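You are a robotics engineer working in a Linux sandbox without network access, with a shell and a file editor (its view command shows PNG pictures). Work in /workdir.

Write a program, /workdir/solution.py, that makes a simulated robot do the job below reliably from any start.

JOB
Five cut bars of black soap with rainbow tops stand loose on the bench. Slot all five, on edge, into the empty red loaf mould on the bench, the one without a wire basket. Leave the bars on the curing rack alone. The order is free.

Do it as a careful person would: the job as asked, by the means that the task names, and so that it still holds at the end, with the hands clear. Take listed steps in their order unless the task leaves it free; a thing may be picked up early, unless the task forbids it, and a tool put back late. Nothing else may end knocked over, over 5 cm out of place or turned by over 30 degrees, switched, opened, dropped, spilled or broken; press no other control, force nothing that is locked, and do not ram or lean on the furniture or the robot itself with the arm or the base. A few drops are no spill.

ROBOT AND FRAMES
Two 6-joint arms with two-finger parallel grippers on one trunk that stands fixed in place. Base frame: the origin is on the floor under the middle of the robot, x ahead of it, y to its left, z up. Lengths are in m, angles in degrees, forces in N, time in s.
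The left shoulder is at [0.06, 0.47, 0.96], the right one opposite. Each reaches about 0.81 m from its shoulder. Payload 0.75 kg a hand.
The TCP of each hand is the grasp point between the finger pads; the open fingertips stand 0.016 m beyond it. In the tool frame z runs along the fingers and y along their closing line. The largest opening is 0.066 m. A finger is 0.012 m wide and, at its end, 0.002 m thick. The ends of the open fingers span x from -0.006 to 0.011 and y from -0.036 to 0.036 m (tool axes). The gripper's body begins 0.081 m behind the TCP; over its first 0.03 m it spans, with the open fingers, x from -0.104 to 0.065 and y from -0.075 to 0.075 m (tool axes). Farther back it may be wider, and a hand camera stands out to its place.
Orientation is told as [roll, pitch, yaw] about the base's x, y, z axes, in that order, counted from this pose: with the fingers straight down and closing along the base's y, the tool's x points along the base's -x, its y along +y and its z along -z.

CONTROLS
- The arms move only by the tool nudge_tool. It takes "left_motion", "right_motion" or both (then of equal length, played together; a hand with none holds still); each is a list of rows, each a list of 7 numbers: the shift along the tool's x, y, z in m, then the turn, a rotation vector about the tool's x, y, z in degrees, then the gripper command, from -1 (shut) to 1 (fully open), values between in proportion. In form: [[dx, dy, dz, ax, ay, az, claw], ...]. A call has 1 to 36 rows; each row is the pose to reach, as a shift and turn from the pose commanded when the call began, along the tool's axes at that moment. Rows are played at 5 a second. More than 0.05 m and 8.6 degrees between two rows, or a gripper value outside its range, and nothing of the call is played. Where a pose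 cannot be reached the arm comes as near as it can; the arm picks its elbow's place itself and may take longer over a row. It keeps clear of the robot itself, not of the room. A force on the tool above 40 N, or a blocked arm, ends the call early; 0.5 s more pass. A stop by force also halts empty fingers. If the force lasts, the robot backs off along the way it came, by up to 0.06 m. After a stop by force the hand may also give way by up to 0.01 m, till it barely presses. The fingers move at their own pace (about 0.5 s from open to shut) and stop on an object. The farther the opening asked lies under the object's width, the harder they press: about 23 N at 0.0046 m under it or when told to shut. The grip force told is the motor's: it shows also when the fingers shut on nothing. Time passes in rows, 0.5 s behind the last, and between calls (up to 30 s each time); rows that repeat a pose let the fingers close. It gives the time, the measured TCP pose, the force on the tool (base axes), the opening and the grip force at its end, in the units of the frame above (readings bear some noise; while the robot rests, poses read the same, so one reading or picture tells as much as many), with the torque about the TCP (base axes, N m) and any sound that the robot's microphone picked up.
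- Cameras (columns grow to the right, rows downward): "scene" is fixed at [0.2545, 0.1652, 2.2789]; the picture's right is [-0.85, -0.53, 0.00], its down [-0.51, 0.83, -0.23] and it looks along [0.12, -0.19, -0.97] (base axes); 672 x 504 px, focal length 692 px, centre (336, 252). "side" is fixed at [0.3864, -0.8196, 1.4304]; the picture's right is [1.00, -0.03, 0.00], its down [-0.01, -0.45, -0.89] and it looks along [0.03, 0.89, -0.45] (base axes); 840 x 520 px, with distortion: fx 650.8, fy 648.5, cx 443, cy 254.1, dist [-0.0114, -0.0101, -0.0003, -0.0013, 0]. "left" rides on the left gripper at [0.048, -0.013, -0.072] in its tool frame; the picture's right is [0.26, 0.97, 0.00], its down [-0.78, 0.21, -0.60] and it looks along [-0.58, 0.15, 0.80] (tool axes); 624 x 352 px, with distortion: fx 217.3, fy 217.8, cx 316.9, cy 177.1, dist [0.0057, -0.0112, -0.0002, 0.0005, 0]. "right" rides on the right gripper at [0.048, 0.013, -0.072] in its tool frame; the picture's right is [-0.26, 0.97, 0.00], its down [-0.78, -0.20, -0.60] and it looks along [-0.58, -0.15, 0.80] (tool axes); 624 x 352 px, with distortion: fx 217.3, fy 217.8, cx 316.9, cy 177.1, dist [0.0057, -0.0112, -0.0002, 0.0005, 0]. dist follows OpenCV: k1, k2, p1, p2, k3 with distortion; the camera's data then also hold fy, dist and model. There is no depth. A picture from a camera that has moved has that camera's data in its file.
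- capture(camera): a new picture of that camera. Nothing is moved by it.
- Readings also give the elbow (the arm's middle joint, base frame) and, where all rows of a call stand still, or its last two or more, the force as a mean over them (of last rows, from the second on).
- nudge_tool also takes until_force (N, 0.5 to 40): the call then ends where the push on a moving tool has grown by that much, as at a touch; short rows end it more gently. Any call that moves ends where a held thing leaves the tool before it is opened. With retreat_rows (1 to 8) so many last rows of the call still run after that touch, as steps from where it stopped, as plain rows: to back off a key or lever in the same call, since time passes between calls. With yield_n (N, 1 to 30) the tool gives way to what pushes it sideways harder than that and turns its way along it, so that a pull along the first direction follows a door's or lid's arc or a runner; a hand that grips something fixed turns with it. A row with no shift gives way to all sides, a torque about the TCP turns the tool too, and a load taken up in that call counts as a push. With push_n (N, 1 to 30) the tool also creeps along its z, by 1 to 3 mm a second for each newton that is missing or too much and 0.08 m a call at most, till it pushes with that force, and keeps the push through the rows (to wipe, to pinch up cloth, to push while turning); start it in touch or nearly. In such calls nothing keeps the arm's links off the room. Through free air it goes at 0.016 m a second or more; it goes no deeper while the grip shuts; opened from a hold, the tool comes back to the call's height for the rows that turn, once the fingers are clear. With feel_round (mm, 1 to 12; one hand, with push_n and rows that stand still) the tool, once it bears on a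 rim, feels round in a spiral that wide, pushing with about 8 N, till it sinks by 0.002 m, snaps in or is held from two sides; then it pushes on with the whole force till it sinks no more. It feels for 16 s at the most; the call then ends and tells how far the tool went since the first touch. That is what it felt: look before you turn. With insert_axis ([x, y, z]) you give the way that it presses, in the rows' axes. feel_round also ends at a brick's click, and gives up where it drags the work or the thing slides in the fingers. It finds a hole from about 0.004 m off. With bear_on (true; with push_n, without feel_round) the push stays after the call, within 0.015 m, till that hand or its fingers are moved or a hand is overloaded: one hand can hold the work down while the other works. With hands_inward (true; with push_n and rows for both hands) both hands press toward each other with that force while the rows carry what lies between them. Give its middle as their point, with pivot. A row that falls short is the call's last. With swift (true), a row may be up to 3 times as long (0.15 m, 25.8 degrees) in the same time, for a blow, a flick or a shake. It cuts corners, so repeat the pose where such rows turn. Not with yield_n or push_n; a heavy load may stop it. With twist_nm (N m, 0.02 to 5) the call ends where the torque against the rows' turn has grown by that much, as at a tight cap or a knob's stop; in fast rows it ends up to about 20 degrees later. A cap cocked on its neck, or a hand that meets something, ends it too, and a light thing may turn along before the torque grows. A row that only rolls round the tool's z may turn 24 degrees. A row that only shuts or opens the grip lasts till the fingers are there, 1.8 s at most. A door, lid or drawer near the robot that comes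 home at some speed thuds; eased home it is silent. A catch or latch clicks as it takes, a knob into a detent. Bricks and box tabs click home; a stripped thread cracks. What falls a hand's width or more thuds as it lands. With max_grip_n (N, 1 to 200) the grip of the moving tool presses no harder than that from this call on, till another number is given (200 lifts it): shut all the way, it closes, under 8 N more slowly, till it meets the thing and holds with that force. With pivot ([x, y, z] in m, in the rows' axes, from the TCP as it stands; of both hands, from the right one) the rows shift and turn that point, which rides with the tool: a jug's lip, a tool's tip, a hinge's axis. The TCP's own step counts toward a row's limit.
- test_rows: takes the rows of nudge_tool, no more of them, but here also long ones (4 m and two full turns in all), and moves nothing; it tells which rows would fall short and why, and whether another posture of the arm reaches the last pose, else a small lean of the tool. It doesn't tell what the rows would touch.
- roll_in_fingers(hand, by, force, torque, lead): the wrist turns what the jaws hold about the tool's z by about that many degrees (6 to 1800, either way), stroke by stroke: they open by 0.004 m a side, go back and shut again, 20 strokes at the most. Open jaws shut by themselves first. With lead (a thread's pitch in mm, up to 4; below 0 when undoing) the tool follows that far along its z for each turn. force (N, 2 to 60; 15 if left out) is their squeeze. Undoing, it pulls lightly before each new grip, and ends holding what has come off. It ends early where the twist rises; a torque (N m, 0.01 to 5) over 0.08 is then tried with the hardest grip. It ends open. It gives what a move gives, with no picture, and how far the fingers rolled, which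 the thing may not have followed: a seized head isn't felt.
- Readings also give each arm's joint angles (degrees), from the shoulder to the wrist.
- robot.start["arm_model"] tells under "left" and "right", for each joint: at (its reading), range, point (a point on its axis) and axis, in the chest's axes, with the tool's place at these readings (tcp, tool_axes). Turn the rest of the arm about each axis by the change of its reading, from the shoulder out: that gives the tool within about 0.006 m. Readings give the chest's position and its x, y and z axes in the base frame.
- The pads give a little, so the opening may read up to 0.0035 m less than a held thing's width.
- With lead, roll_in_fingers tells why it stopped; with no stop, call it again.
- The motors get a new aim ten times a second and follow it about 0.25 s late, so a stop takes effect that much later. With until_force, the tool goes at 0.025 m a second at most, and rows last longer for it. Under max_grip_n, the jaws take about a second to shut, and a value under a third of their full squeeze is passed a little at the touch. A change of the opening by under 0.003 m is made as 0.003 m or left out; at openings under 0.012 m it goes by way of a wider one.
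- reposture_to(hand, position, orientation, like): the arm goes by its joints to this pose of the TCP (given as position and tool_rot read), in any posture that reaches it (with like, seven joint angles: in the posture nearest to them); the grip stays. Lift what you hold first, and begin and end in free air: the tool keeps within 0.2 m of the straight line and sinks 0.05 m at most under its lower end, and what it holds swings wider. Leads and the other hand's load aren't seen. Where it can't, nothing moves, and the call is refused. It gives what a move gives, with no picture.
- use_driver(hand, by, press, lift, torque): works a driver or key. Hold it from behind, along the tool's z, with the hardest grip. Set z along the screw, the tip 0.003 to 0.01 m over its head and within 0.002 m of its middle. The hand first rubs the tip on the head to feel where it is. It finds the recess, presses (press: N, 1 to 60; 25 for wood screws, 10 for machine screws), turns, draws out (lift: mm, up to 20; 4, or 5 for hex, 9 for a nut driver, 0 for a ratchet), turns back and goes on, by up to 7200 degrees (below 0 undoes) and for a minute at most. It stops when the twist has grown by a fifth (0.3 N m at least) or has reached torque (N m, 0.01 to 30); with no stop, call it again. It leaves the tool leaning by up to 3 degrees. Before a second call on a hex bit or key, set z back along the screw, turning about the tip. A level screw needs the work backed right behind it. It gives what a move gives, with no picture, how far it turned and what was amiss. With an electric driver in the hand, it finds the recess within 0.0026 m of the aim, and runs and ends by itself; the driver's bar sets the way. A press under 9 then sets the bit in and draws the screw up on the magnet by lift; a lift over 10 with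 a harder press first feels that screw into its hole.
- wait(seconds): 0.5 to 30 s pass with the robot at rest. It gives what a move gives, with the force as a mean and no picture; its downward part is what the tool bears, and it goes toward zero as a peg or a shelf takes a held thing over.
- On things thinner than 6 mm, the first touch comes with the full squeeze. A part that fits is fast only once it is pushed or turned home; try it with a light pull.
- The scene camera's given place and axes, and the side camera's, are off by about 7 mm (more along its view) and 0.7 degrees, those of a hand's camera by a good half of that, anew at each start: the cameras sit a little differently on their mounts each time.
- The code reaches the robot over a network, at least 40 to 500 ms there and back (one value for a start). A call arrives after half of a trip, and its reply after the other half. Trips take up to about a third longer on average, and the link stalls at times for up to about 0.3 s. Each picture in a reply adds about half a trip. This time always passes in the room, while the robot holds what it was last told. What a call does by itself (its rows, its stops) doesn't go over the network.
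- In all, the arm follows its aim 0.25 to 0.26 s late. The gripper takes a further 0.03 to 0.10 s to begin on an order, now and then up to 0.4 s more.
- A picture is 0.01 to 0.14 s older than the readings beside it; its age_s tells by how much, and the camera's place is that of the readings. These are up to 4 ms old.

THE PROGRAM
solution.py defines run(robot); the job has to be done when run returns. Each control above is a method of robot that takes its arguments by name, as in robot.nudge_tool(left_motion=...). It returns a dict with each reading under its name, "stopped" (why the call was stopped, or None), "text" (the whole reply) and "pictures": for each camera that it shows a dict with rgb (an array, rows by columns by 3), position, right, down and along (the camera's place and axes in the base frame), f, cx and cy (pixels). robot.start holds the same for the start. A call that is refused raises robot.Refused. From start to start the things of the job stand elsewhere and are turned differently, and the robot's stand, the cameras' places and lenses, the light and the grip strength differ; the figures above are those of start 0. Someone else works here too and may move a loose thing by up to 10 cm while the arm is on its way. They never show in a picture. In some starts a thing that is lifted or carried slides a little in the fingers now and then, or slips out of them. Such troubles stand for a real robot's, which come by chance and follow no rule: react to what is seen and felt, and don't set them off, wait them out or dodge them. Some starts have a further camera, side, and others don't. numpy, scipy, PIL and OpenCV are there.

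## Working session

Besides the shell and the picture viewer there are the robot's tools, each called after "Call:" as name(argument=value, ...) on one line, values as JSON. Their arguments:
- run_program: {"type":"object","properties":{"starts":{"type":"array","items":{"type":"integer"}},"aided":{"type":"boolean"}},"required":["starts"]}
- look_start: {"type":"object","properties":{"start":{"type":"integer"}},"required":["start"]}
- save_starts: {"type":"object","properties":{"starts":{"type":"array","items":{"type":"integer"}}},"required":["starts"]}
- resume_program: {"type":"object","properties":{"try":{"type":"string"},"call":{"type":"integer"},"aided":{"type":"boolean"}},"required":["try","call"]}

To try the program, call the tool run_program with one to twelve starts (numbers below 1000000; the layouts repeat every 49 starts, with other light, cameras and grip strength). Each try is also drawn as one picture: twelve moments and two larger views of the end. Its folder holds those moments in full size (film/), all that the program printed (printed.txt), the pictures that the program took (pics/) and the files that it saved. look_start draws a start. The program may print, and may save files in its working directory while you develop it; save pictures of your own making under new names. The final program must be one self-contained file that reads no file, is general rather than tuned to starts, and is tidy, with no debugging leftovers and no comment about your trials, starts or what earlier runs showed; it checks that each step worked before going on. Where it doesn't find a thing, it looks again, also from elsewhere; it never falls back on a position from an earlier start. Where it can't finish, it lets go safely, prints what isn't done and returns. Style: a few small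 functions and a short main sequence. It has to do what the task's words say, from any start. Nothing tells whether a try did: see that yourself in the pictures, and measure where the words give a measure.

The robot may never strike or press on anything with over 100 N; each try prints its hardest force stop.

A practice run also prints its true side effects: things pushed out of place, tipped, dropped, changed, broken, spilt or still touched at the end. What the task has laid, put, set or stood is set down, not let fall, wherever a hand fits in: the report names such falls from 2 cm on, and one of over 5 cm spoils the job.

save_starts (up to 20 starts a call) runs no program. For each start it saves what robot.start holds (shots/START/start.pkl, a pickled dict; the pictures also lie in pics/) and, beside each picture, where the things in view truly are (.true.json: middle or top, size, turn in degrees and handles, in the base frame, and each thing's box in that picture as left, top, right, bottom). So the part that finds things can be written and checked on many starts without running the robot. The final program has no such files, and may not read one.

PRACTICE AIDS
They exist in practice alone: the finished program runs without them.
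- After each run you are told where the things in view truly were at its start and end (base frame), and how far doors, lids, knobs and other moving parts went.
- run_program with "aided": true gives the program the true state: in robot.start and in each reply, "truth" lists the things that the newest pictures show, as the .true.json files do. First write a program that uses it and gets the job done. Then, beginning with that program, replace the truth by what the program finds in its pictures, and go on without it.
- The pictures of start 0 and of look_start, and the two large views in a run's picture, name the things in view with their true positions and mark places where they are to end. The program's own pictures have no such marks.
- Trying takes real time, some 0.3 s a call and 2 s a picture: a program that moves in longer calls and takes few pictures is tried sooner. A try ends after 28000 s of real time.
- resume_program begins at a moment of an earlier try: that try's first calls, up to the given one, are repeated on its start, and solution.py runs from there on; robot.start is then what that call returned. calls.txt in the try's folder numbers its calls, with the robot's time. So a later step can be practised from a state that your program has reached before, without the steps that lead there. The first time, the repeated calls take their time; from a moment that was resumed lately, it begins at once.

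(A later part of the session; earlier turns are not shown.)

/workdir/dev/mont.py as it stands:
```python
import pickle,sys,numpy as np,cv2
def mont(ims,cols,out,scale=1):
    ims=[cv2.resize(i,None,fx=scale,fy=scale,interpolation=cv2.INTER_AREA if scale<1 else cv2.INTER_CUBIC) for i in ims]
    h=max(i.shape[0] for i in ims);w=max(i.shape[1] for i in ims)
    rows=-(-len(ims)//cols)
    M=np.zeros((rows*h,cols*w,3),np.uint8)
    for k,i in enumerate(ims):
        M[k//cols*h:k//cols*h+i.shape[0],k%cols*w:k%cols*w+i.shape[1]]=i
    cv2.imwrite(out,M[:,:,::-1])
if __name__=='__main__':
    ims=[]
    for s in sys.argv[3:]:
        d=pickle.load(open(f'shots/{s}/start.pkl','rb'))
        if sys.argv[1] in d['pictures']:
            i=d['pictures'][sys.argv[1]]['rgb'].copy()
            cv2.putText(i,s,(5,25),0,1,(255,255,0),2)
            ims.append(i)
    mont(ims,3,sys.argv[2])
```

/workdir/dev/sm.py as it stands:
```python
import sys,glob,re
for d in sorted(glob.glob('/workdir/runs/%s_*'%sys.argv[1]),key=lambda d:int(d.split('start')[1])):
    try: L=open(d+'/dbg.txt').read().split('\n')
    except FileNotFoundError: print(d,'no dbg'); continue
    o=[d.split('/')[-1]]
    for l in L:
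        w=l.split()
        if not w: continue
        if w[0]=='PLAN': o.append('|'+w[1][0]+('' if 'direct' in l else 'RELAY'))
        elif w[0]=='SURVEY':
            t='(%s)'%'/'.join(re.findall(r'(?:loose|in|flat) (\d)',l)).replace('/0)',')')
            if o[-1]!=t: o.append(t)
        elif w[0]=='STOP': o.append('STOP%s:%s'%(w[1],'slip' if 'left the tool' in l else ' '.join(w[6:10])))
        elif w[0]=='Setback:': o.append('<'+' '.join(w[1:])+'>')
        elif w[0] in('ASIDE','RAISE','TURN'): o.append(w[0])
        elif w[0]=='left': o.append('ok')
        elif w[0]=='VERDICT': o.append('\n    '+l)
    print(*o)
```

Call:
run_program(starts=[10,38,21,34], aided=true)

```text
start 10: the program ran to its end; ended at 651 s after 326 calls; force stops 0; side effects: none; picture: runs/035_start10/film.png
truly, at the start (base frame, m): bar of rainbow soap middle [0.363, 0.241, 0.936], turned -66.0 degrees; spare mould top [0.416, 0.056, 0.906], turned -20.0 degrees; bar of rainbow soap middle [0.349, -0.222, 0.936], turned 135.0 degrees; bar of rainbow soap middle [0.486, 0.233, 0.936], turned 88.0 degrees; bar of rainbow soap middle [0.417, -0.114, 0.936], turned 65.0 degrees; bar of rainbow soap middle [0.502, -0.166, 0.936], turned 114.0 degrees; empty loaf mould middle [0.416, 0.056, 0.947], turned -20.0 degrees
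truly, at the end (base frame, m): bar of rainbow soap middle [0.476, 0.038, 0.942], turned -110.0 degrees; bar of rainbow soap middle [0.327, 0.09, 0.942], turned -110.0 degrees; bar of rainbow soap middle [0.44, 0.051, 0.942], turned 70.0 degrees; bar of rainbow soap middle [0.405, 0.063, 0.942], turned 71.0 degrees; bar of rainbow soap middle [0.371, 0.075, 0.942], turned 70.0 degrees; lid middle [0.35, -0.955, 1.106], turned -110.0 degrees; washing-up liquid middle [0.35, -0.955, 1.006], turned -110.0 degrees; soap trimming middle [0.423, -0.774, 0.906], turned -18.0 degrees; soap trimming middle [0.418, -0.863, 0.905], turned 76.0 degrees; soap trimming middle [0.452, -0.731, 0.904], turned -65.0 degrees; soap trimming middle [0.451, -0.817, 0.904], turned 29.0 degrees
truly, parts that move: kitchen scale tare button slides from 0 (shut) to 2 (open) mm: -0 at the start, -0 to -0 on the way, -0 at the end; top left drawer unit drawer slides from 0 (shut) to 475 (open) mm: 0 at the start, 0 to 0 on the way, 0 at the end; dial turns from 0 (shut) to 355 (open) degrees: 0 at the start, 0 to 0 on the way, 0 at the end; top right drawer unit drawer slides from 0 (shut) to 475 (open) mm: 0 at the start, 0 to 0 on the way, 0 at the end; microwave door turns from 0 (shut) to 100 (open) degrees: 0 at the start, 0 to 0 on the way, 0 at the end
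bars in the mould: 5

start 38: the program ran to its end; ended at 762 s after 324 calls; force stops 0; side effects: none; picture: runs/035_start38/film.png
truly, at the start (base frame, m): bar of rainbow soap middle [0.351, 0.137, 0.936], turned -108.0 degrees; spare mould top [0.491, -0.028, 0.906], turned 15.0 degrees; bar of rainbow soap middle [0.395, -0.166, 0.936], turned 175.0 degrees; bar of rainbow soap middle [0.487, 0.238, 0.936], turned 89.0 degrees; bar of rainbow soap middle [0.325, -0.311, 0.936], turned 158.0 degrees; bar of rainbow soap middle [0.524, -0.222, 0.936], turned -7.0 degrees; empty loaf mould middle [0.491, -0.028, 0.947], turned 15.0 degrees; pink spatula spoon middle [0.612, 0.208, 0.904], turned -47.0 degrees
truly, at the end (base frame, m): bar of rainbow soap middle [0.398, -0.057, 0.942], turned 106.0 degrees; bar of rainbow soap middle [0.508, -0.026, 0.942], turned 106.0 degrees; bar of rainbow soap middle [0.452, -0.042, 0.942], turned -74.0 degrees; bar of rainbow soap middle [0.533, -0.019, 0.942], turned -74.0 degrees; bar of rainbow soap middle [0.482, -0.033, 0.942], turned 106.0 degrees; batch card middle [0.355, 0.945, 0.9], turned 0.0 degrees; rubber stamp middle [0.49, 0.945, 0.939], turned -90.0 degrees; key of the stick blender middle [0.595, 0.66, 1.208], slid to -0.0 (shut 0.0, open 0.003)
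truly, parts that move: key of the stick blender slides from 0 (shut) to 3 (open) mm: -0 at the start, -0 to -0 on the way, -0 at the end; dial turns from 0 (shut) to 355 (open) degrees: 0 at the start, 0 to 0 on the way, 0 at the end; top left drawer unit drawer slides from 0 (shut) to 475 (open) mm: 0 at the start, 0 to 0 on the way, 0 at the end; top right drawer unit drawer slides from 0 (shut) to 475 (open) mm: 0 at the start, 0 to 0 on the way, 0 at the end; kitchen scale tare button slides from 0 (shut) to 2 (open) mm: -0 at the start, -0 to -0 on the way, -0 at the end; trigger of the thermometer slides from 0 (shut) to 5 (open) mm: -0 at the start, -0 to -0 on the way, -0 at the end; microwave door turns from 0 (shut) to 100 (open) degrees: 0 at the start, 0 to 0 on the way, 0 at the end
bars in the mould: 5

start 21: the program ran to its end; ended at 656 s after 280 calls; force stops 0; side effects: rainbow bar is still touched; picture: runs/035_start21/film.png
truly, at the start (base frame, m): bar of rainbow soap middle [0.25, 0.245, 0.936], turned -68.0 degrees; spare mould top [0.385, -0.05, 0.906], turned 0.0 degrees; bar of rainbow soap middle [0.368, -0.303, 0.936], turned -172.0 degrees; bar of rainbow soap middle [0.411, 0.031, 0.936], turned -5.0 degrees; bar of rainbow soap middle [0.341, -0.204, 0.936], turned 76.0 degrees; bar of rainbow soap middle [0.533, -0.15, 0.936], turned -174.0 degrees; empty loaf mould middle [0.385, -0.05, 0.947], turned 0.0 degrees; pink spatula spoon middle [0.562, 0.208, 0.904], turned -47.0 degrees
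truly, at the end (base frame, m): bar of rainbow soap middle [0.382, -0.049, 0.941], turned -90.0 degrees; spare mould top [0.386, -0.05, 0.899], turned 0.0 degrees; bar of rainbow soap middle [0.461, -0.05, 0.941], turned 90.0 degrees; bar of rainbow soap middle [0.418, 0.015, 0.936], turned 0.0 degrees; bar of rainbow soap middle [0.427, -0.05, 0.942], turned 90.0 degrees; bar of rainbow soap middle [0.44, -0.301, 0.936], turned 89.0 degrees; empty loaf mould middle [0.386, -0.05, 0.941], turned 0.0 degrees; pink spatula spoon middle [0.562, 0.208, 0.904], turned -47.0 degrees; wire basket middle [0.714, -0.048, 0.957], turned -79.0 degrees; rainbow soap loaf middle [0.715, -0.05, 0.952]; loaf mould middle [0.715, -0.05, 0.953], turned -79.0 degrees; soap trimming middle [0.373, -0.874, 0.906], turned -18.0 degrees; soap trimming middle [0.403, -0.831, 0.904], turned -65.0 degrees; lid middle [0.3, -1.055, 1.106], turned -110.0 degrees; soap trimming middle [0.401, -0.917, 0.904], turned 29.0 degrees; washing-up liquid middle [0.3, -1.055, 1.006], turned -110.0 degrees
truly, parts that move: kitchen scale tare button slides from 0 (shut) to 2 (open) mm: -0 at the start, -0 to -0 on the way, -0 at the end; dial turns from 0 (shut) to 355 (open) degrees: 0 at the start, 0 to 0 on the way, 0 at the end; microwave door turns from 0 (shut) to 100 (open) degrees: 0 at the start, 0 to 0 on the way, 0 at the end
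bars in the mould: 3

start 34: the program ran to its end; ended at 654 s after 288 calls; force stops 0; side effects: none; picture: runs/035_start34/film.png
truly, at the start (base frame, m): bar of rainbow soap middle [0.364, 0.201, 0.936], turned 157.0 degrees; spare mould top [0.485, 0.1, 0.906], turned 0.0 degrees; bar of rainbow soap middle [0.417, -0.175, 0.936], turned -52.0 degrees; bar of rainbow soap middle [0.496, 0.32, 0.936], turned -145.0 degrees; bar of rainbow soap middle [0.445, -0.051, 0.936], turned -171.0 degrees; bar of rainbow soap middle [0.548, -0.025, 0.936], turned 59.0 degrees; empty loaf mould middle [0.485, 0.1, 0.947], turned 0.0 degrees
truly, at the end (base frame, m): bar of rainbow soap middle [0.546, 0.1, 0.942], turned 90.0 degrees; spare mould top [0.484, 0.1, 0.906], turned 0.0 degrees; bar of rainbow soap middle [0.388, 0.099, 0.942], turned 90.0 degrees; bar of rainbow soap middle [0.513, 0.1, 0.942], turned 90.0 degrees; bar of rainbow soap middle [0.433, 0.1, 0.942], turned 90.0 degrees; bar of rainbow soap middle [0.471, 0.1, 0.942], turned 90.0 degrees
truly, parts that move: key of the stick blender slides from 0 (shut) to 3 (open) mm: -0 at the start, -0 to -0 on the way, -0 at the end; top right drawer unit drawer slides from 0 (shut) to 475 (open) mm: 0 at the start, 0 to 0 on the way, 0 at the end; kitchen scale tare button slides from 0 (shut) to 2 (open) mm: -0 at the start, -0 to -0 on the way, -0 at the end; microwave door turns from 0 (shut) to 100 (open) degrees: 0 at the start, 0 to 0 on the way, 0 at the end; top left drawer unit drawer slides from 0 (shut) to 475 (open) mm: 0 at the start, 0 to 0 on the way, 0 at the end; dial turns from 0 (shut) to 355 (open) degrees: 0 at the start, 0 to 0 on the way, 0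 at the end; trigger of the thermometer slides from 0 (shut) to 5 (open) mm: -0 at the start, -0 to -0 on the way, -0 at the end
bars in the mould: 5
```

```bash
cd /workdir/dev; python3 sm.py 035 | cut -c1-700; grep -v "^   cal\|track\|errors" ../runs/035_start21/dbg.txt | cut -c1-190 | tail -70
```

```text
035_start10 (5/0/0) |l ok (4/1/0) |l ok (3/2/0) |rRELAY ASIDE (3/2/0) |l ok (2/3/0) |rRELAY ASIDE (2/3/0) |l ok (1/4/0) |rRELAY ASIDE (1/4/0) |l <NOMOULD> <NOMOULD> <NOMOULD> <the mould is not where it was> <NOMOULD> <NOMOULD> <NOMOULD> <the mould is not where it was> <NOMOULD> <NOMOULD> <NOMOULD> <the mould is not where it was> ASIDE (1/4/0) |l <NOMOULD> <NOMOULD> <NOMOULD> <the mould is not where it was> <NOMOULD> <NOMOULD> <NOMOULD> <the mould is not where it was> <NOMOULD> ok (0/5/0) 
    VERDICT in-12/0/0 in-49/0/0 in-95/0/0 in24/0/0 in62/0/0 mould moved [1. 2.] 0.0
035_start21 (5/0/0) |r ok (4/1/0) |r ok (3/2/0) |r <the bar has caught on the rim> <the slot is out of reach with this grip> <the slot is out of reach with this grip> ASIDE (3/2/0) |l <the fingers do not get down round the bar> (3/2/0) |l ok (2/3/0) |l <the fingers do not get down round the bar> (2/3/0) |l <the fingers do not get down round the bar> (2/3/0) |l <the fingers do not get down round the bar> (2/3/0) |l <the fingers do not get down round the bar> (2/3/0) |l <the fingers do not get down round the bar> (2/3/0) |l <the fingers do not get down round the bar> (2/3/0) |l <the fingers do not get down round the bar> (2/3/0) |l <the fingers do not get down round the bar> (2/3/0) |l <the fi
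    VERDICT OUT[0.418, 0.015, 0.936]/0 OUT[0.44, -0.301, 0.936]/0 in-4/-1/0 in40/0/4 in75/-1/0 mould moved [1. 0.] 0.0
035_start34 (5/0/0) |l ok (4/1/0) |l ok (3/2/0) |rRELAY ASIDE (3/2/0) |l ok (2/3/0) |l ok (1/4/0) |rRELAY ASIDE (1/4/0) |l <the bar has caught on the rim> <the bar has caught on the rim> <the bar has caught on the rim> ASIDE (1/4/0) |l ok (0/5/0) 
    VERDICT in-13/0/0 in-50/0/0 in-95/0/0 in29/0/0 in62/0/0 mould moved [-1.  0.] 0.0
035_start38 (5/0/0) |r ok (4/1/0) |l <the bar has caught on the rim> <the slot is out of reach with this grip> <the slot is out of reach with this grip> ASIDE (4/1/0) |r ok (3/2/0) |r ok (2/3/0) |r ok (1/4/0) |l <the bar has caught on the rim> <the bar has caught on the rim> <the bar has caught on the rim> ASIDE (1/4/0) |r <the bar has caught on the rim> <the bar has caught on the rim> <the bar has caught on the rim> ASIDE (1/4/0) |r ok (0/5/0) 
    VERDICT in-10/0/0 in-41/0/0 in-97/0/0 in16/0/0 in42/0/0 mould moved [ 1. -3.] 1.0
   near [0.2 0.5 0.8 | 0.0 0.0 0.6] 20 tool [-0.2 1.2 1.3 | -0.3 -0.0 0.6]
   down [-1.8  0.4  0.6]
   take [1.7 0.2 0.4 | -0.0 0.2 -0.1] gap 0.0254 y 0.2
   high [-0.0 -2.2 1.1 | 0.1 0.0 -0.1] 76/61
   low [0.5 1.0 0.5 | 0.2 0.5 -0.3] 63/43
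     sunk est [-1.3 -10.1 52.5 | 0.1 2.8 0.1] true along -10 across 1 z 53 tilt 10 yaw 0 M [0.385, -0.046, 0.947] 1.0
     down est [-1.9 -1.9 2.4 | -0.1 1.6 0.1] true along -9 across 0 z 2 tilt 10 yaw 0 M [0.385, -0.046, 0.947] 1.0
   left
SURVEY call 163 loose 2 in 3 flat 0 at [-1 40 78]
 PLAN left bar [0.412 0.029] grip [-9.0 0.0 68.0 | 15.7 24.8 3.5] gap 0.038 slot [-0.047 -0.047 10.     0.041] direct
   hover [-3.4 -3.2 1.2 | 0.0 0.0 -1.1] 32
   near [-0.7 -0.2 0.4 | 0.0 0.0 -0.0] 14 tool [0.9 0.5 0.2 | -0.2 0.1 0.2]
   down [-1.6  1.5 35.6]
Setback: the fingers do not get down round the bar
SURVEY call 177 loose 2 in 3 flat 0 at [-1 40 78]
 PLAN left bar [0.412 0.028] grip [-9.0 0.0 68.0 | 15.7 24.8 3.5] gap 0.038 slot [-0.047 -0.047 10.     0.041] direct
   hover [-3.2 -3.3 0.5 | 0.0 0.0 -1.3] 32
   near [-0.1 -0.8 -2.7 | 0.0 0.0 -0.0] 16 tool [1.6 -0.5 -3.0 | 0.0 0.1 -0.2]
   down [-1.8  0.4 39.2]
Setback: the fingers do not get down round the bar
SURVEY call 189 loose 2 in 3 flat 0 at [-1 40 78]
 PLAN left bar [0.412 0.028] grip [-9.0 0.0 68.0 | 15.7 24.8 3.5] gap 0.038 slot [-0.047 -0.047 10.     0.041] direct
   hover [-3.3 -3.1 1.4 | 0.0 0.0 -0.9] 31
   near [-0.7 -0.1 0.4 | 0.0 0.0 -0.0] 13 tool [0.6 0.3 0.4 | 0.1 0.2 0.2]
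   down [-1.6  2.8 20.9]
Setback: the fingers do not get down round the bar
SURVEY call 201 loose 2 in 3 flat 0 at [-1 40 78]
 PLAN left bar [0.414 0.026] grip [-19.0 0.0 68.0 | 19.8 42.9 -5.0] gap 0.041 slot [-0.047 -0.047 10.     0.041] direct
   hover [-2.8 -2.2 1.3 | 0.0 0.0 1.2] 33
   near [1.0 -0.4 1.7 | 0.0 0.0 -0.6] 36 tool [-2.0 -1.4 0.0 | 0.2 -0.0 -0.3]
   down [-0.1  4.7 21.7]
Setback: the fingers do not get down round the bar
SURVEY call 213 loose 2 in 3 flat 0 at [-2 40 78]
 PLAN left bar [0.414 0.026] grip [-19.0 0.0 68.0 | 19.8 42.9 -5.0] gap 0.041 slot [-0.047 -0.047 10.     0.041] direct
   hover [-2.7 -2.3 1.7 | 0.0 0.0 1.2] 33
   near [0.9 -0.3 1.8 | 0.0 0.0 -0.3] 34 tool [-2.1 -0.5 0.7 | 0.2 -0.0 -0.2]
   down [-0.9  3.8 18.1]
Setback: the fingers do not get down round the bar
SURVEY call 225 loose 2 in 3 flat 0 at [-1 40 78]
 PLAN left bar [0.414 0.024] grip [-16.0 0.0 68.0 | 19.3 36.9 -6.0] gap 0.041 slot [-0.047 -0.047 10.     0.041] direct
   hover [-2.1 -4.1 -1.4 | 0.0 0.0 -0.4] 35
   near [0.8 -0.2 1.1 | 0.0 0.0 -0.4] 35 tool [-1.0 -1.5 -0.3 | 0.1 0.1 -0.5]
   down [-1.2  2.8 25.4]
Setback: the fingers do not get down round the bar
SURVEY call 237 loose 2 in 3 flat 0 at [-1 40 78]
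 PLAN left bar [0.416 0.023] grip [-16.0 0.0 68.0 | 19.3 36.9 -6.0] gap 0.041 slot [-0.047 -0.047 10.     0.041] direct
   hover [-3.3 -3.9 -0.0 | 0.0 0.0 -0.1] 31
   near [2.0 0.2 -0.5 | 0.0 0.0 -0.7] 34 tool [-1.7 -2.0 0.1 | 0.4 0.5 -0.7]
   down [-1.1  4.1 24.3]
Setback: the fingers do not get down round the bar
SURVEY call 249 loose 2 in 3 flat 0 at [-1 40 78]
 PLAN left bar [0.414 0.02 ] grip [-12.5 0.0 68.0 | 18.8 30.0 -7.1] gap 0.041 slot [-0.047 -0.047 10.     0.041] direct
   hover [-5.4 -5.4 -0.2 | 0.0 0.0 1.1] 36
   near [1.3 0.3 1.5 | 0.0 0.0 0.6] 29 tool [-0.0 -0.1 1.6 | -0.3 -0.1 0.6]
   down [-4.6  1.4 17.7]
Setback: the fingers do not get down round the bar
SURVEY call 261 loose 2 in 3 flat 0 at [-1 40 77]
 PLAN left bar [0.415 0.019] grip [-12.5 0.0 68.0 | 18.8 30.0 -7.1] gap 0.041 slot [-0.047 -0.047 10.     0.041] direct
   hover [-4.9 -4.9 0.1 | 0.0 0.0 1.0] 34
   near [0.8 0.5 1.2 | 0.0 0.0 0.8] 28 tool [-0.2 1.4 1.7 | -0.3 -0.2 0.8]
   down [-4.1  1.8 17.6]
Setback: the fingers do not get down round the bar
SURVEY call 273 loose 2 in 3 flat 0 at [-1 41 77]
 PLAN left bar [0.416 0.019] grip [-12.5 0.0 68.0 | 18.8 30.0 -7.1] gap 0.041 slot [-0.047 -0.047 10.     0.041] direct
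   hover [-5.1 -5.0 0.5 | 0.0 0.0 1.4] 36
   near [1.0 0.8 1.1 | 0.0 0.0 0.9] 30 tool [0.1 -0.0 -0.7 | -0.4 -0.4 0.7]
   down [-4.3  1.2 17.3]
Setback: the fingers do not get down round the bar
bars in the mould: 3
VERDICT OUT[0.418, 0.015, 0.936]/0 OUT[0.44, -0.301, 0.936]/0 in-4/-1/0 in40/0/4 in75/-1/0 mould moved [1. 0.] 0.0
```

```bash
cd /workdir/dev; for s in 38 34; do echo == $s; grep "PLAN\|high\|low \|sunk\|Setback" ../runs/035_start$s/dbg.txt | cut -c1-150 | sed 's/M \[.*//' ; done | tail -90
```

```text
== 38
 PLAN right bar [ 0.326 -0.307] grip [-12.5 0.0 60.0 | 0.0 32.0 0.0] gap 0.055 slot [-4.7e-02 -1.1e-02  1.4e+01  3.6e-02] direct
   high [-0.9 2.5 -0.9 | 0.0 -0.3 0.8] 41/54
   low [0.6 0.4 0.6 | -0.1 -0.2 0.0] 51/33
     sunk est [-0.1 11.9 51.4 | -0.2 1.2 0.0] true along -56 across 1 z 56 tilt 13 yaw 1 
 PLAN left bar [0.487 0.243] grip [-16.0 0.0 68.0 | 0.0 39.0 0.0] gap 0.055 slot [-4.7e-02 -1.1e-02  1.4e+01  3.6e-02] direct
   high [-1.6 -0.1 0.8 | 0.1 -0.2 0.7] 68/58
   low [0.7 0.7 0.2 | 0.0 0.0 -0.4] 66/44
     sunk est [-11.1 -20.4 73.8 | -1.0 12.1 0.9] true along -54 across -1 z 77 tilt 20 yaw -2 
Setback: the bar has caught on the rim
Setback: the slot is out of reach with this grip
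Setback: the slot is out of reach with this grip
 PLAN right bar [ 0.395 -0.162] grip [-12.5 0.0 60.0 | 7.8 31.9 2.2] gap 0.057 slot [-4.7e-02 -1.1e-02  1.4e+01  3.6e-02] direct
   high [-1.0 2.3 -0.5 | -0.2 -0.2 0.8] 40/52
   low [0.9 0.0 0.7 | -0.1 -0.1 0.1] 36/32
     sunk est [-0.4 13.8 52.5 | 0.2 1.0 -0.2] true along -54 across 1 z 56 tilt 14 yaw 1 
 PLAN right bar [ 0.525 -0.218] grip [-12.5 0.0 60.0 | 0.0 32.0 0.0] gap 0.055 slot [-4.7e-02 -1.1e-02  1.4e+01  3.6e-02] direct
   high [-0.8 2.5 -1.2 | -0.1 -0.3 0.8] 45/55
   low [0.7 -0.2 1.2 | -0.1 -0.2 0.1] 54/33
     sunk est [-0.2 13.9 53.6 | 0.1 0.6 -0.3] true along -54 across 1 z 57 tilt 14 yaw 1 
 PLAN right bar [0.334 0.043] grip [-12.5 0.0 60.0 | 0.0 32.0 0.0] gap 0.042 slot [-0.047 -0.047 14.     0.036] direct
   high [-0.9 2.1 -0.7 | -0.1 -0.1 1.0] 43/53
   low [0.6 -0.0 0.9 | -0.1 -0.1 -0.0] 43/33
     sunk est [-2.0 13.7 56.6 | 0.3 1.8 -0.2] true along -55 across 2 z 60 tilt 14 yaw 1 
 PLAN left bar [0.351 0.142] grip [-19.0 0.0 60.0 | 0.0 45.0 0.0] gap 0.055 slot [-0.096 -0.096  3.     0.049] direct
   high [-1.5 -0.5 1.2 | 0.1 0.0 0.1] 34/29
   low [-0.3 0.0 0.2 | -0.0 0.1 -0.2] 59/25
     sunk est [-3.7 -6.0 85.0 | -0.4 5.4 0.6] true along -98 across 0 z 83 tilt 9 yaw 0 
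Setback: the bar has caught on the rim
   high [-1.5 -0.6 1.1 | -0.0 -0.0 0.0] 33/23
   low [0.0 0.2 0.6 | -0.1 0.0 0.1] 59/22
     sunk est [-3.5 -4.6 85.1 | -0.3 4.9 0.4] true along -99 across 1 z 83 tilt 9 yaw 0 
Setback: the bar has caught on the rim
   high [-1.9 -1.1 1.4 | 0.0 0.0 0.1] 32/30
   low [-1.0 0.7 -0.3 | -0.0 0.2 -0.1] 63/24
     sunk est [-7.9 -5.9 81.6 | -0.0 10.2 0.8] true along -98 across 2 z 80 tilt 12 yaw 0 
Setback: the bar has caught on the rim
 PLAN right bar [0.331 0.061] grip [-16.0 0.0 60.0 | 0.0 39.0 0.0] gap 0.055 slot [-0.096 -0.096  3.     0.049] direct
   high [-1.2 3.4 0.0 | 0.4 -0.2 1.1] 45/34
   low [0.9 -0.0 1.0 | 0.0 -0.1 -0.0] 49/6
     sunk est [-3.1 6.6 81.6 | 1.4 9.1 -1.5] true along -94 across 3 z 81 tilt 10 yaw 0 
Setback: the bar has caught on the rim
   high [-1.5 2.4 -0.5 | -0.0 -0.1 1.3] 29/24
   low [0.1 0.5 0.2 | -0.0 -0.0 0.1] 46/1
     sunk est [-4.7 6.2 81.5 | 1.9 10.5 -0.6] true along -96 across 3 z 80 tilt 12 yaw 2 
Setback: the bar has caught on the rim
   high [-1.6 2.2 -2.0 | -0.1 -0.2 1.1] 36/11
   low [0.6 0.5 0.0 | -0.0 -0.0 0.2] 43/2
     sunk est [-3.5 7.5 81.4 | 2.0 11.0 -0.5] true along -94 across 3 z 79 tilt 13 yaw 1 
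Setback: the bar has caught on the rim
 PLAN right bar [ 0.491 -0.301] grip [-12.5 0.0 60.0 | 0.0 32.0 0.0] gap 0.055 slot [-0.096 -0.096  3.     0.049] direct
   high [-1.3 2.6 -0.2 | 0.0 -0.0 1.0] 29/24
   low [-0.0 0.9 0.3 | -0.0 -0.0 0.1] 32/0
     sunk est [-0.4 3.4 54.8 | 0.1 0.8 -0.0] true along -97 across 0 z 55 tilt 3 yaw 0 
== 34
 PLAN left bar [0.361 0.194] grip [-12.5 0.0 60.0 | 7.8 31.9 2.2] gap 0.044 slot [ 0.025  0.061 14.     0.036] direct
   high [-0.4 -0.4 2.8 | 0.0 0.2 0.4] 68/47
   low [-0.8 0.0 0.0 | 0.0 0.4 -0.2] 63/41
     sunk est [0.6 -14.3 51.8 | -0.1 1.5 0.0] true along 17 across 1 z 59 tilt 14 yaw 0 
 PLAN left bar [0.49  0.311] grip [-12.5 0.0 60.0 | 0.0 32.0 0.0] gap 0.055 slot [ 0.025  0.025 14.     0.036] direct
   high [-0.5 0.6 2.4 | 0.2 0.4 0.1] 68/48
   low [-1.3 -0.3 0.3 | -0.0 0.4 -0.1] 57/39
     sunk est [-0.1 -15.3 52.7 | 0.0 2.0 0.1] true along 18 across 0 z 55 tilt 14 yaw 0 
 PLAN right bar [ 0.542 -0.027] grip [-19.0 0.0 60.0 | 7.6 44.9 3.1] gap 0.057 slot [-1.1e-02 -1.1e-02  1.4e+01  3.6e-02] RELAY
 PLAN left bar [ 0.353 -0.041] grip [-9.0 0.0 68.0 | -7.9 25.0 -1.7] gap 0.044 slot [-1.1e-02 -1.1e-02  1.4e+01  3.6e-02] direct
   high [0.0 0.3 1.9 | 0.3 0.3 0.2] 81/40
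   low [-1.6 0.4 -0.0 | 0.1 0.2 -0.0] 63/37
     sunk est [-0.6 -13.2 52.3 | 0.0 2.1 0.3] true along -20 across 0 z 54 tilt 14 yaw -1 
 PLAN left bar [ 0.441 -0.052] grip [-16.0 0.0 68.0 | 19.3 36.9 -6.0] gap 0.061 slot [-0.047 -0.047 14.     0.036] direct
   high [0.2 0.2 1.0 | 0.2 0.1 0.3] 75/55
   low [-0.7 1.1 -0.0 | 0.2 0.3 -0.2] 63/40
     sunk est [-1.3 -13.9 51.8 | 0.1 2.3 0.1] true along -55 across 1 z 53 tilt 15 yaw 0 
 PLAN right bar [ 0.414 -0.175] grip [-12.5 0.0 60.0 | 0.0 32.0 0.0] gap 0.055 slot [-0.096 -0.096  3.     0.049] RELAY
 PLAN left bar [ 0.369 -0.058] grip [-16.0 0.0 60.0 | 0.0 39.0 0.0] gap 0.055 slot [-0.096 -0.096  3.     0.049] direct
   high [0.2 0.9 0.4 | 0.1 0.2 0.0] 31/27
   low [-0.9 0.8 -0.3 | 0.3 0.2 0.1] 62/23
     sunk est [-6.5 -9.6 86.0 | -1.8 8.0 1.8] true along -95 across 2 z 83 tilt 9 yaw 0 
Setback: the bar has caught on the rim
   high [0.9 -3.7 -0.7 | -0.2 -0.1 -1.7] 24/28
   low [3.6 2.5 -3.1 | -0.1 0.4 1.7] 71/23
     sunk est [-6.8 -9.6 86.6 | -1.9 11.7 1.2] true along -88 across 2 z 79 tilt 13 yaw 0 
Setback: the bar has caught on the rim
   high [-1.1 -1.1 1.1 | 0.1 0.3 -0.7] 57/25
   low [-1.0 0.4 -1.4 | 0.0 0.2 0.2] 72/6
     sunk est [-3.9 -10.5 78.3 | -2.2 15.2 0.6] true along -94 across 2 z 76 tilt 18 yaw 0 
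Setback: the bar has caught on the rim
 PLAN left bar [0.524 0.296] grip [-9.0 0.0 60.0 | 0.0 25.0 0.0] gap 0.055 slot [-0.096 -0.096  3.     0.049] direct
   high [0.3 1.8 1.1 | 0.1 0.2 0.0] 58/21
   low [-1.4 0.3 -0.8 | 0.4 0.2 -0.0] 77/25
     sunk est [1.0 -3.6 55.3 | -0.1 1.0 -0.1] true along -97 across 0 z 52 tilt 4 yaw 0 
```

```bash
cd /workdir/dev; cat show.py draw.py; ls ../runs/035_start21/ | grep near | tr '\n' ' '; grep "high\|low " ../runs/035_start10/dbg.txt | tr '\n' ' ' | cut -c1-1800
```

```text
import sys,glob,cv2
sys.path.insert(0,'/workdir/dev')
from mont import mont
run=glob.glob('/workdir/runs/%s*'%sys.argv[1])[0]; f=sorted(glob.glob(run+'/v*.jpg'))
sel=[x for x in f if any(a in x.split('/')[-1] for a in sys.argv[2].split(','))]
a,b=(int(x) for x in sys.argv[3].split(':')) if len(sys.argv)>3 else (0,99)
ims=[]
for x in sel[a:b]:
    i=cv2.imread(x)[:,:,::-1].copy(); i=cv2.resize(i,None,fx=704/i.shape[0],fy=704/i.shape[0]); cv2.putText(i,x.split('/')[-1],(10,40),0,1.3,(255,255,0),3); ims.append(i)
mont(ims,3 if len(ims)>4 else 2,'/tmp/z.png',0.5 if len(ims)>4 else 0.7)
def overlay(view, items, scale=2):
    im=cv2.resize((np.clip(view.rgb+(1-view.free[...,None])*[0,0,0.12],0,1)**0.7*255).astype(np.uint8),None,fx=scale,fy=scale,interpolation=cv2.INTER_CUBIC)
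    def P(q): return tuple(int(round(a)) for a in ((q+0.5)*scale-0.5)*16)
    for frame,size,marks in items:
        C=box_corners(size)
        for a,b in product(C,C):
            if np.count_nonzero(a-b)==1 and (b-a).sum()>0:
                U=view.project(frame(np.linspace(a,b,12)))
                for u,v in zip(U,U[1:]): cv2.line(im,P(u),P(v),(0,255,255),1,cv2.LINE_AA,4)
        if marks is not None:
            for m in marks: cv2.circle(im,P(m[3:5]),32,(255,255,0),-1,cv2.LINE_AA,4)
    return im
v023_near.jpg v029_near.jpg v035_near.jpg v041_near.jpg v044_near.jpg v050_near.jpg v053_near.jpg v056_near.jpg v059_near.jpg v062_near.jpg v065_near.jpg v068_near.jpg v071_near.jpg v074_near.jpg v077_near.jpg    high [-0.3 -0.3 2.0 | 0.1 -0.0 -0.4] 50/43    low [0.0 0.3 0.0 | 0.1 0.0 -0.2] 44/31    high [-0.0 -0.3 2.0 | 0.2 0.4 -0.6] 48/38    low [-1.1 0.0 0.3 | 0.1 0.1 0.0] 45/28    high [-0.5 0.2 1.8 | 0.4 0.2 -0.5] 42/42    low [-0.8 -0.0 0.1 | 0.2 0.1 -0.2] 44/33    high [-0.6 -0.1 1.0 | 0.4 -0.1 -0.5] 33/41    low [0.4 0.0 0.5 | 0.2 0.0 -0.2] 47/33    high [0.1 -2.3 0.3 | 0.1 -0.0 -1.4] 19/18    high [-0.4 -3.4 -1.3 | -0.0 0.0 -2.0] 19/17    high [-0.1 -3.4 -0.4 | -0.0 -0.0 -2.0] 17/17    high [-0.5 -3.9 -1.1 | 0.0 0.0 -2.0] 17/17    high [0.4 -3.3 0.1 | -0.0 -0.0 -2.1] 19/21    high [0.3 -2.8 1.1 | -0.0 -0.1 -1.9] 19/21    high [-1.0 -3.8 -1.2 | 0.0 0.0 -1.8] 19/17    high [-0.6 -3.9 -1.4 | -0.0 0.0 -2.0] 17/17    high [-0.4 -3.9 -0.6 | -0.0 -0.0 -2.3] 15/18    high [0.6 0.3 2.5 | -0.1 0.2 -0.8] 38/5    high [0.2 0.3 1.8 | -0.1 0.2 -0.8] 37/5    high [-0.1 -0.1 0.9 | -0.1 0.5 -0.8] 43/8    high [0.7 0.1 2.6 | -0.1 0.2 -1.0] 40/5    high [0.5 0.4 2.7 | -0.1 0.2 -0.8] 40/5    high [0.3 -0.2 1.4 | -0.0 0.2 -0.7] 40/5    high [-1.1 -0.5 -0.0 | -0.1 0.6 -0.7] 42/7    high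 [-0.2 0.6 1.4 | -0.1 0.4 -0.9] 43/10    low [-0.0 -1.8 -0.6 | 0.1 0.1 0.0] 26/0 
```

```bash
cd /workdir/dev; grep -n -A22 "^def enter\|^def insert" src_v4/e_steps.py | grep -v '#D' | head -60; python3 show.py 035_start10 high 3:12; cp /tmp/z.png /tmp/z1.png; python3 show.py 035_start21 near,hover 8:16
```

```text
138:def insert(bench, arm, slot):
139-    """Dip one end of the held bar into the mould, lay it against its wall, swing the other end in and lower the bar."""
140-    def tool(height, tip=0, play=0.0005, at=slot):
141-        return in_slot(mould, at, arm.side, height, tip, play) @ facing(arm.held, -X).inverse()
142-
143-    def arrived(height):
144-        if not (arm.held and arm.track(arm.look())):
145-            return False
146-        miss = in_slot(mould, slot, arm.side, height).inverse() @ arm.pose @ facing(arm.held, -X)
148-        return miss.p[2] < 0.008 and abs(turn_vector(miss.R)[1]) < 6
149-
152-
153-    mould = bench.mould
154-    back, rim = in_slot(mould, slot, arm.side).R[:, 0], mould(Z * MOULD[2])
155-    arm.swing(within_reach(arm.side, drawn_back(tool(0.145, at=(slot[0] * 0.3, 3)), back, rim)))
156-    mould = sight(arm, mould, (16, 10, 6, 3, 2), 0.01, 12)
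157-    if not mould or placing_cost(arm.side, facing(arm.held, -X).inverse(), mould, slot) > 40:
159-        return False
160-    arm.move(within_reach(arm.side, drawn_back(tool(DEPTH + 0.016, TIP, 0.006), back, rim - back * MOULD[1] / 2), 0.598), step=0.02)
```

View /tmp/z1.png

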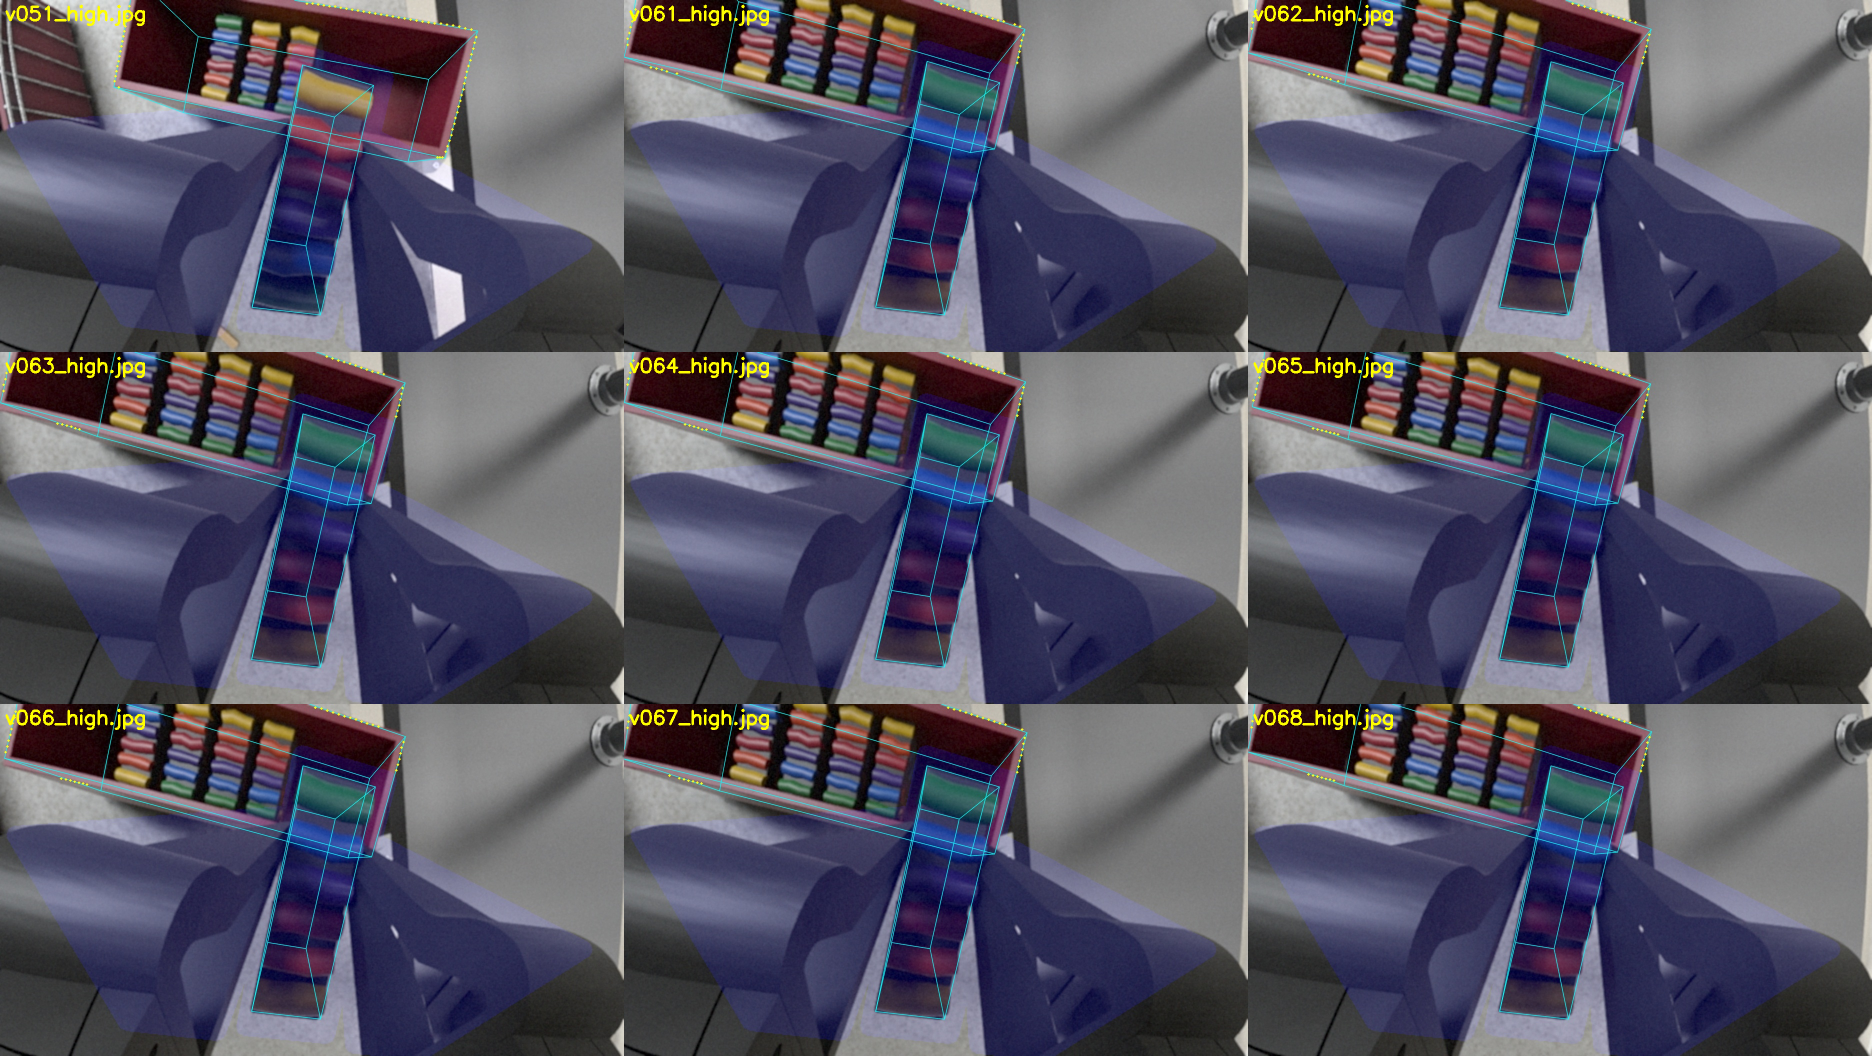

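View /tmp/z.png

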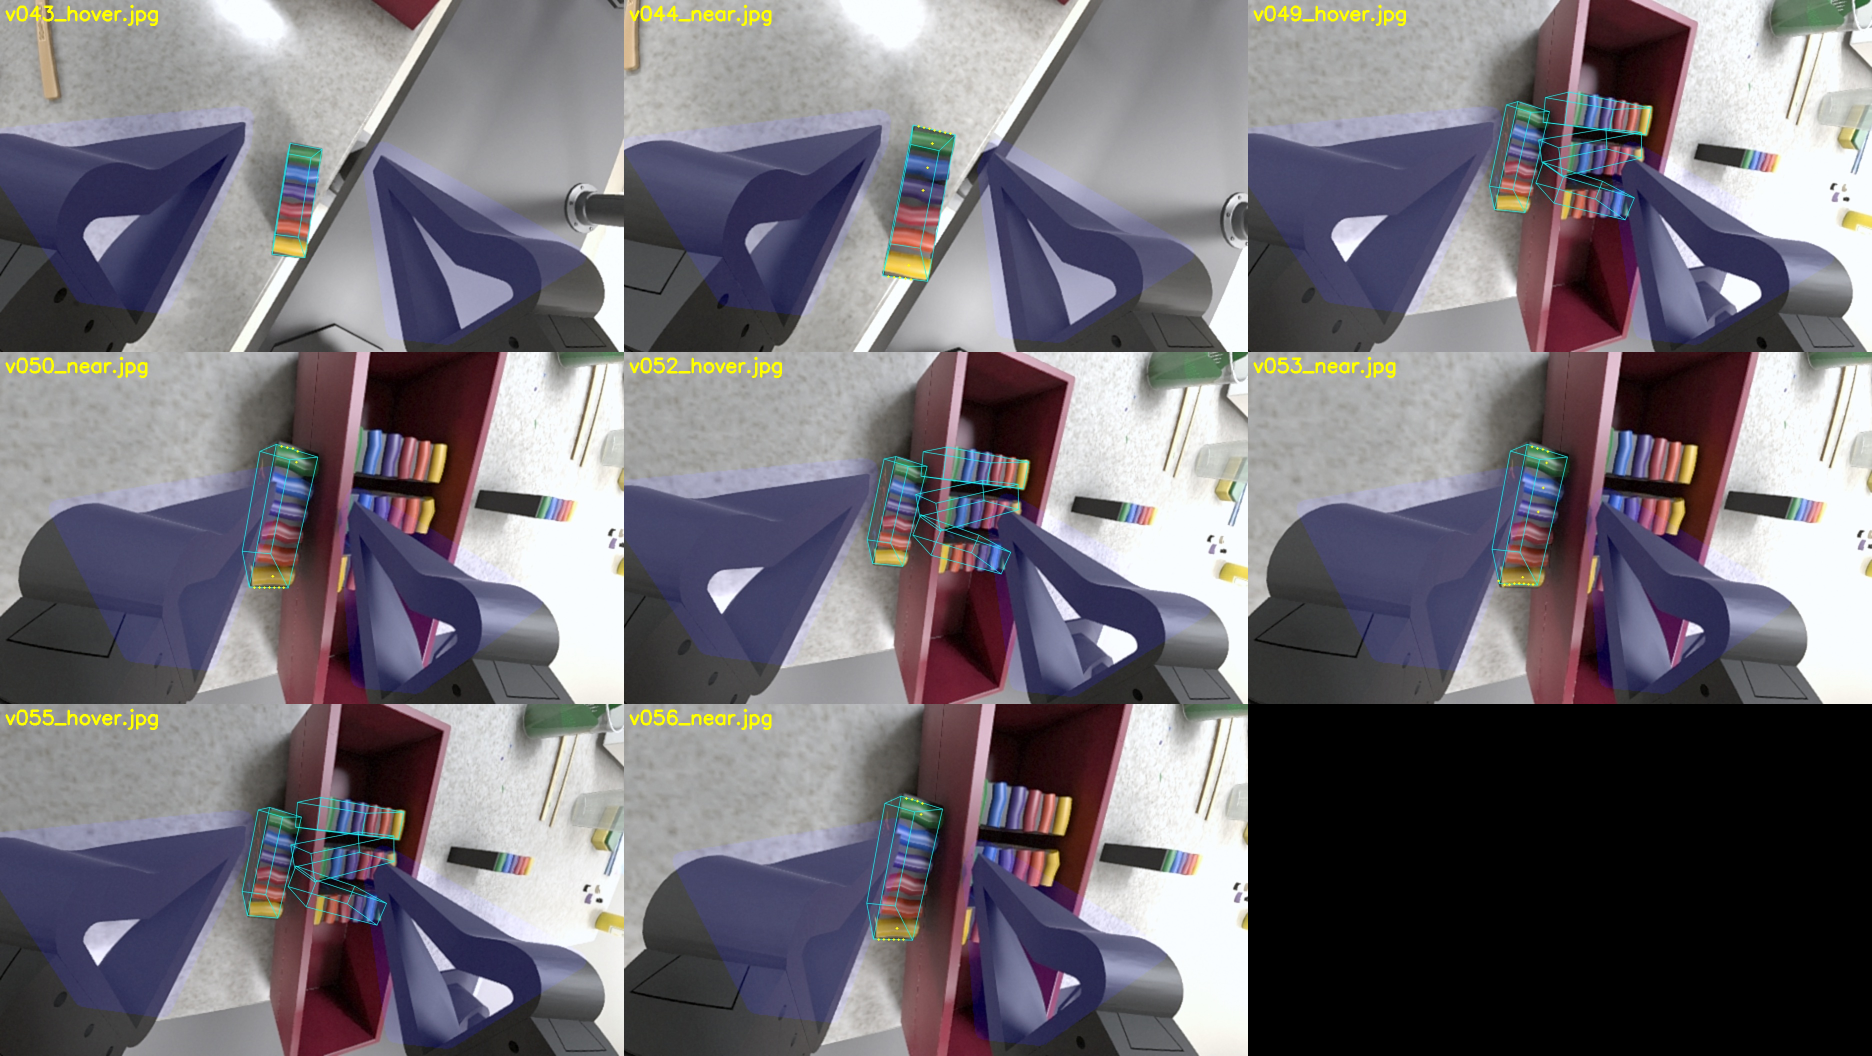

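```bash
cd /workdir/dev; sed -n 161,180p src_v4/e_steps.py | grep -v '#D'; grep "PLAN\|down \[\|near\|sunk" ../runs/035_start21/dbg.txt | head -19 | cut -c1-170
```

```text
    mould = sight(arm, mould, (6, 3, 2), 0.003, 0)
    if not mould:
        return False
    arm.move(tool(DEPTH + 0.012, TIP, 0.006), tool(DEPTH + 0.006, TIP, 0.006), step=0.008)
    if arm.held and arm.move(tool(DEPTH - 0.0065, TIP, 0.005), tool(DEPTH - 0.0065, TIP, -0.003),
                             tool(DEPTH - 0.007, TIP * 0.2, -0.004), tool(DEPTH - 0.014, 0, -0.004),
                             tool(DEPTH - 0.03), step=0.003, learn=0) and arrived(DEPTH - 0.03):
        arm.move(tool(-0.003), step=0.008, learn=0)
        if arrived(0):
            let_go(arm, mould.R[:, 0] * 0.0004 * slot[1])
            return True
    return False


 PLAN right bar [ 0.368 -0.297] grip [-12.5 0.0 60.0 | 0.0 32.0 0.0] gap 0.055 slot [ 0.076  0.076 10.     0.041] direct
   near [-0.5 -0.7 1.5 | 0.0 0.0 -0.0] 74 tool [-3.6 -1.7 3.0 | 0.2 0.3 0.2]
   down [-0.1 -1.6  1. ]
     sunk est [4.2 11.6 56.9 | 0.3 0.3 -0.6] true along 71 across 0 z 58 tilt 11 yaw 1 M [0.386, -0.053, 0.947] -1.0
 PLAN right bar [ 0.342 -0.201] grip [-9.0 0.0 60.0 | 0.0 25.0 0.0] gap 0.055 slot [ 0.035  0.035 10.     0.041] direct
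   near [-0.1 -0.2 0.5 | 0.0 0.0 -0.4] 65 tool [-0.8 1.7 -1.7 | -0.1 0.0 -0.2]
   down [0.1 0.1 0.9]
     sunk est [1.7 11.1 52.9 | 0.2 0.8 -0.3] true along 30 across 0 z 53 tilt 10 yaw 0 M [0.386, -0.054, 0.947] -1.0
 PLAN right bar [ 0.53  -0.146] grip [-5.5 0.0 60.0 | -7.9 18.0 -1.3] gap 0.037 slot [-6.0e-03 -6.0e-03  1.0e+01  4.1e-02] direct
   near [-0.1 -0.9 1.3 | 0.0 0.0 -0.0] 49 tool [0.5 1.8 1.2 | 0.0 0.3 0.2]
   down [-0.5  1.6  0.4]
     sunk est [-18.0 18.1 71.4 | 1.6 26.1 -0.4] true along -6 across 1 z 68 tilt 31 yaw 5 M [0.386, -0.05, 0.946] 0.0
 PLAN left bar [0.409 0.031] grip [-19.0 0.0 68.0 | 19.8 42.9 -5.0] gap 0.041 slot [-6.0e-03 -6.0e-03  1.0e+01  4.1e-02] direct
   near [1.0 -0.0 0.8 | 0.0 0.0 -0.2] 29 tool [-1.3 -1.4 -1.5 | 0.0 0.0 0.1]
   down [-0.8  3.6 24.4]
 PLAN left bar [0.25  0.243] grip [-16.0 0.0 60.0 | 0.0 39.0 0.0] gap 0.055 slot [-6.0e-03 -6.0e-03  1.0e+01  4.1e-02] direct
   near [0.2 0.5 0.8 | 0.0 0.0 0.6] 20 tool [-0.2 1.2 1.3 | -0.3 -0.0 0.6]
   down [-1.8  0.4  0.6]
     sunk est [-1.3 -10.1 52.5 | 0.1 2.8 0.1] true along -10 across 1 z 53 tilt 10 yaw 0 M [0.385, -0.046, 0.947] 1.0
```

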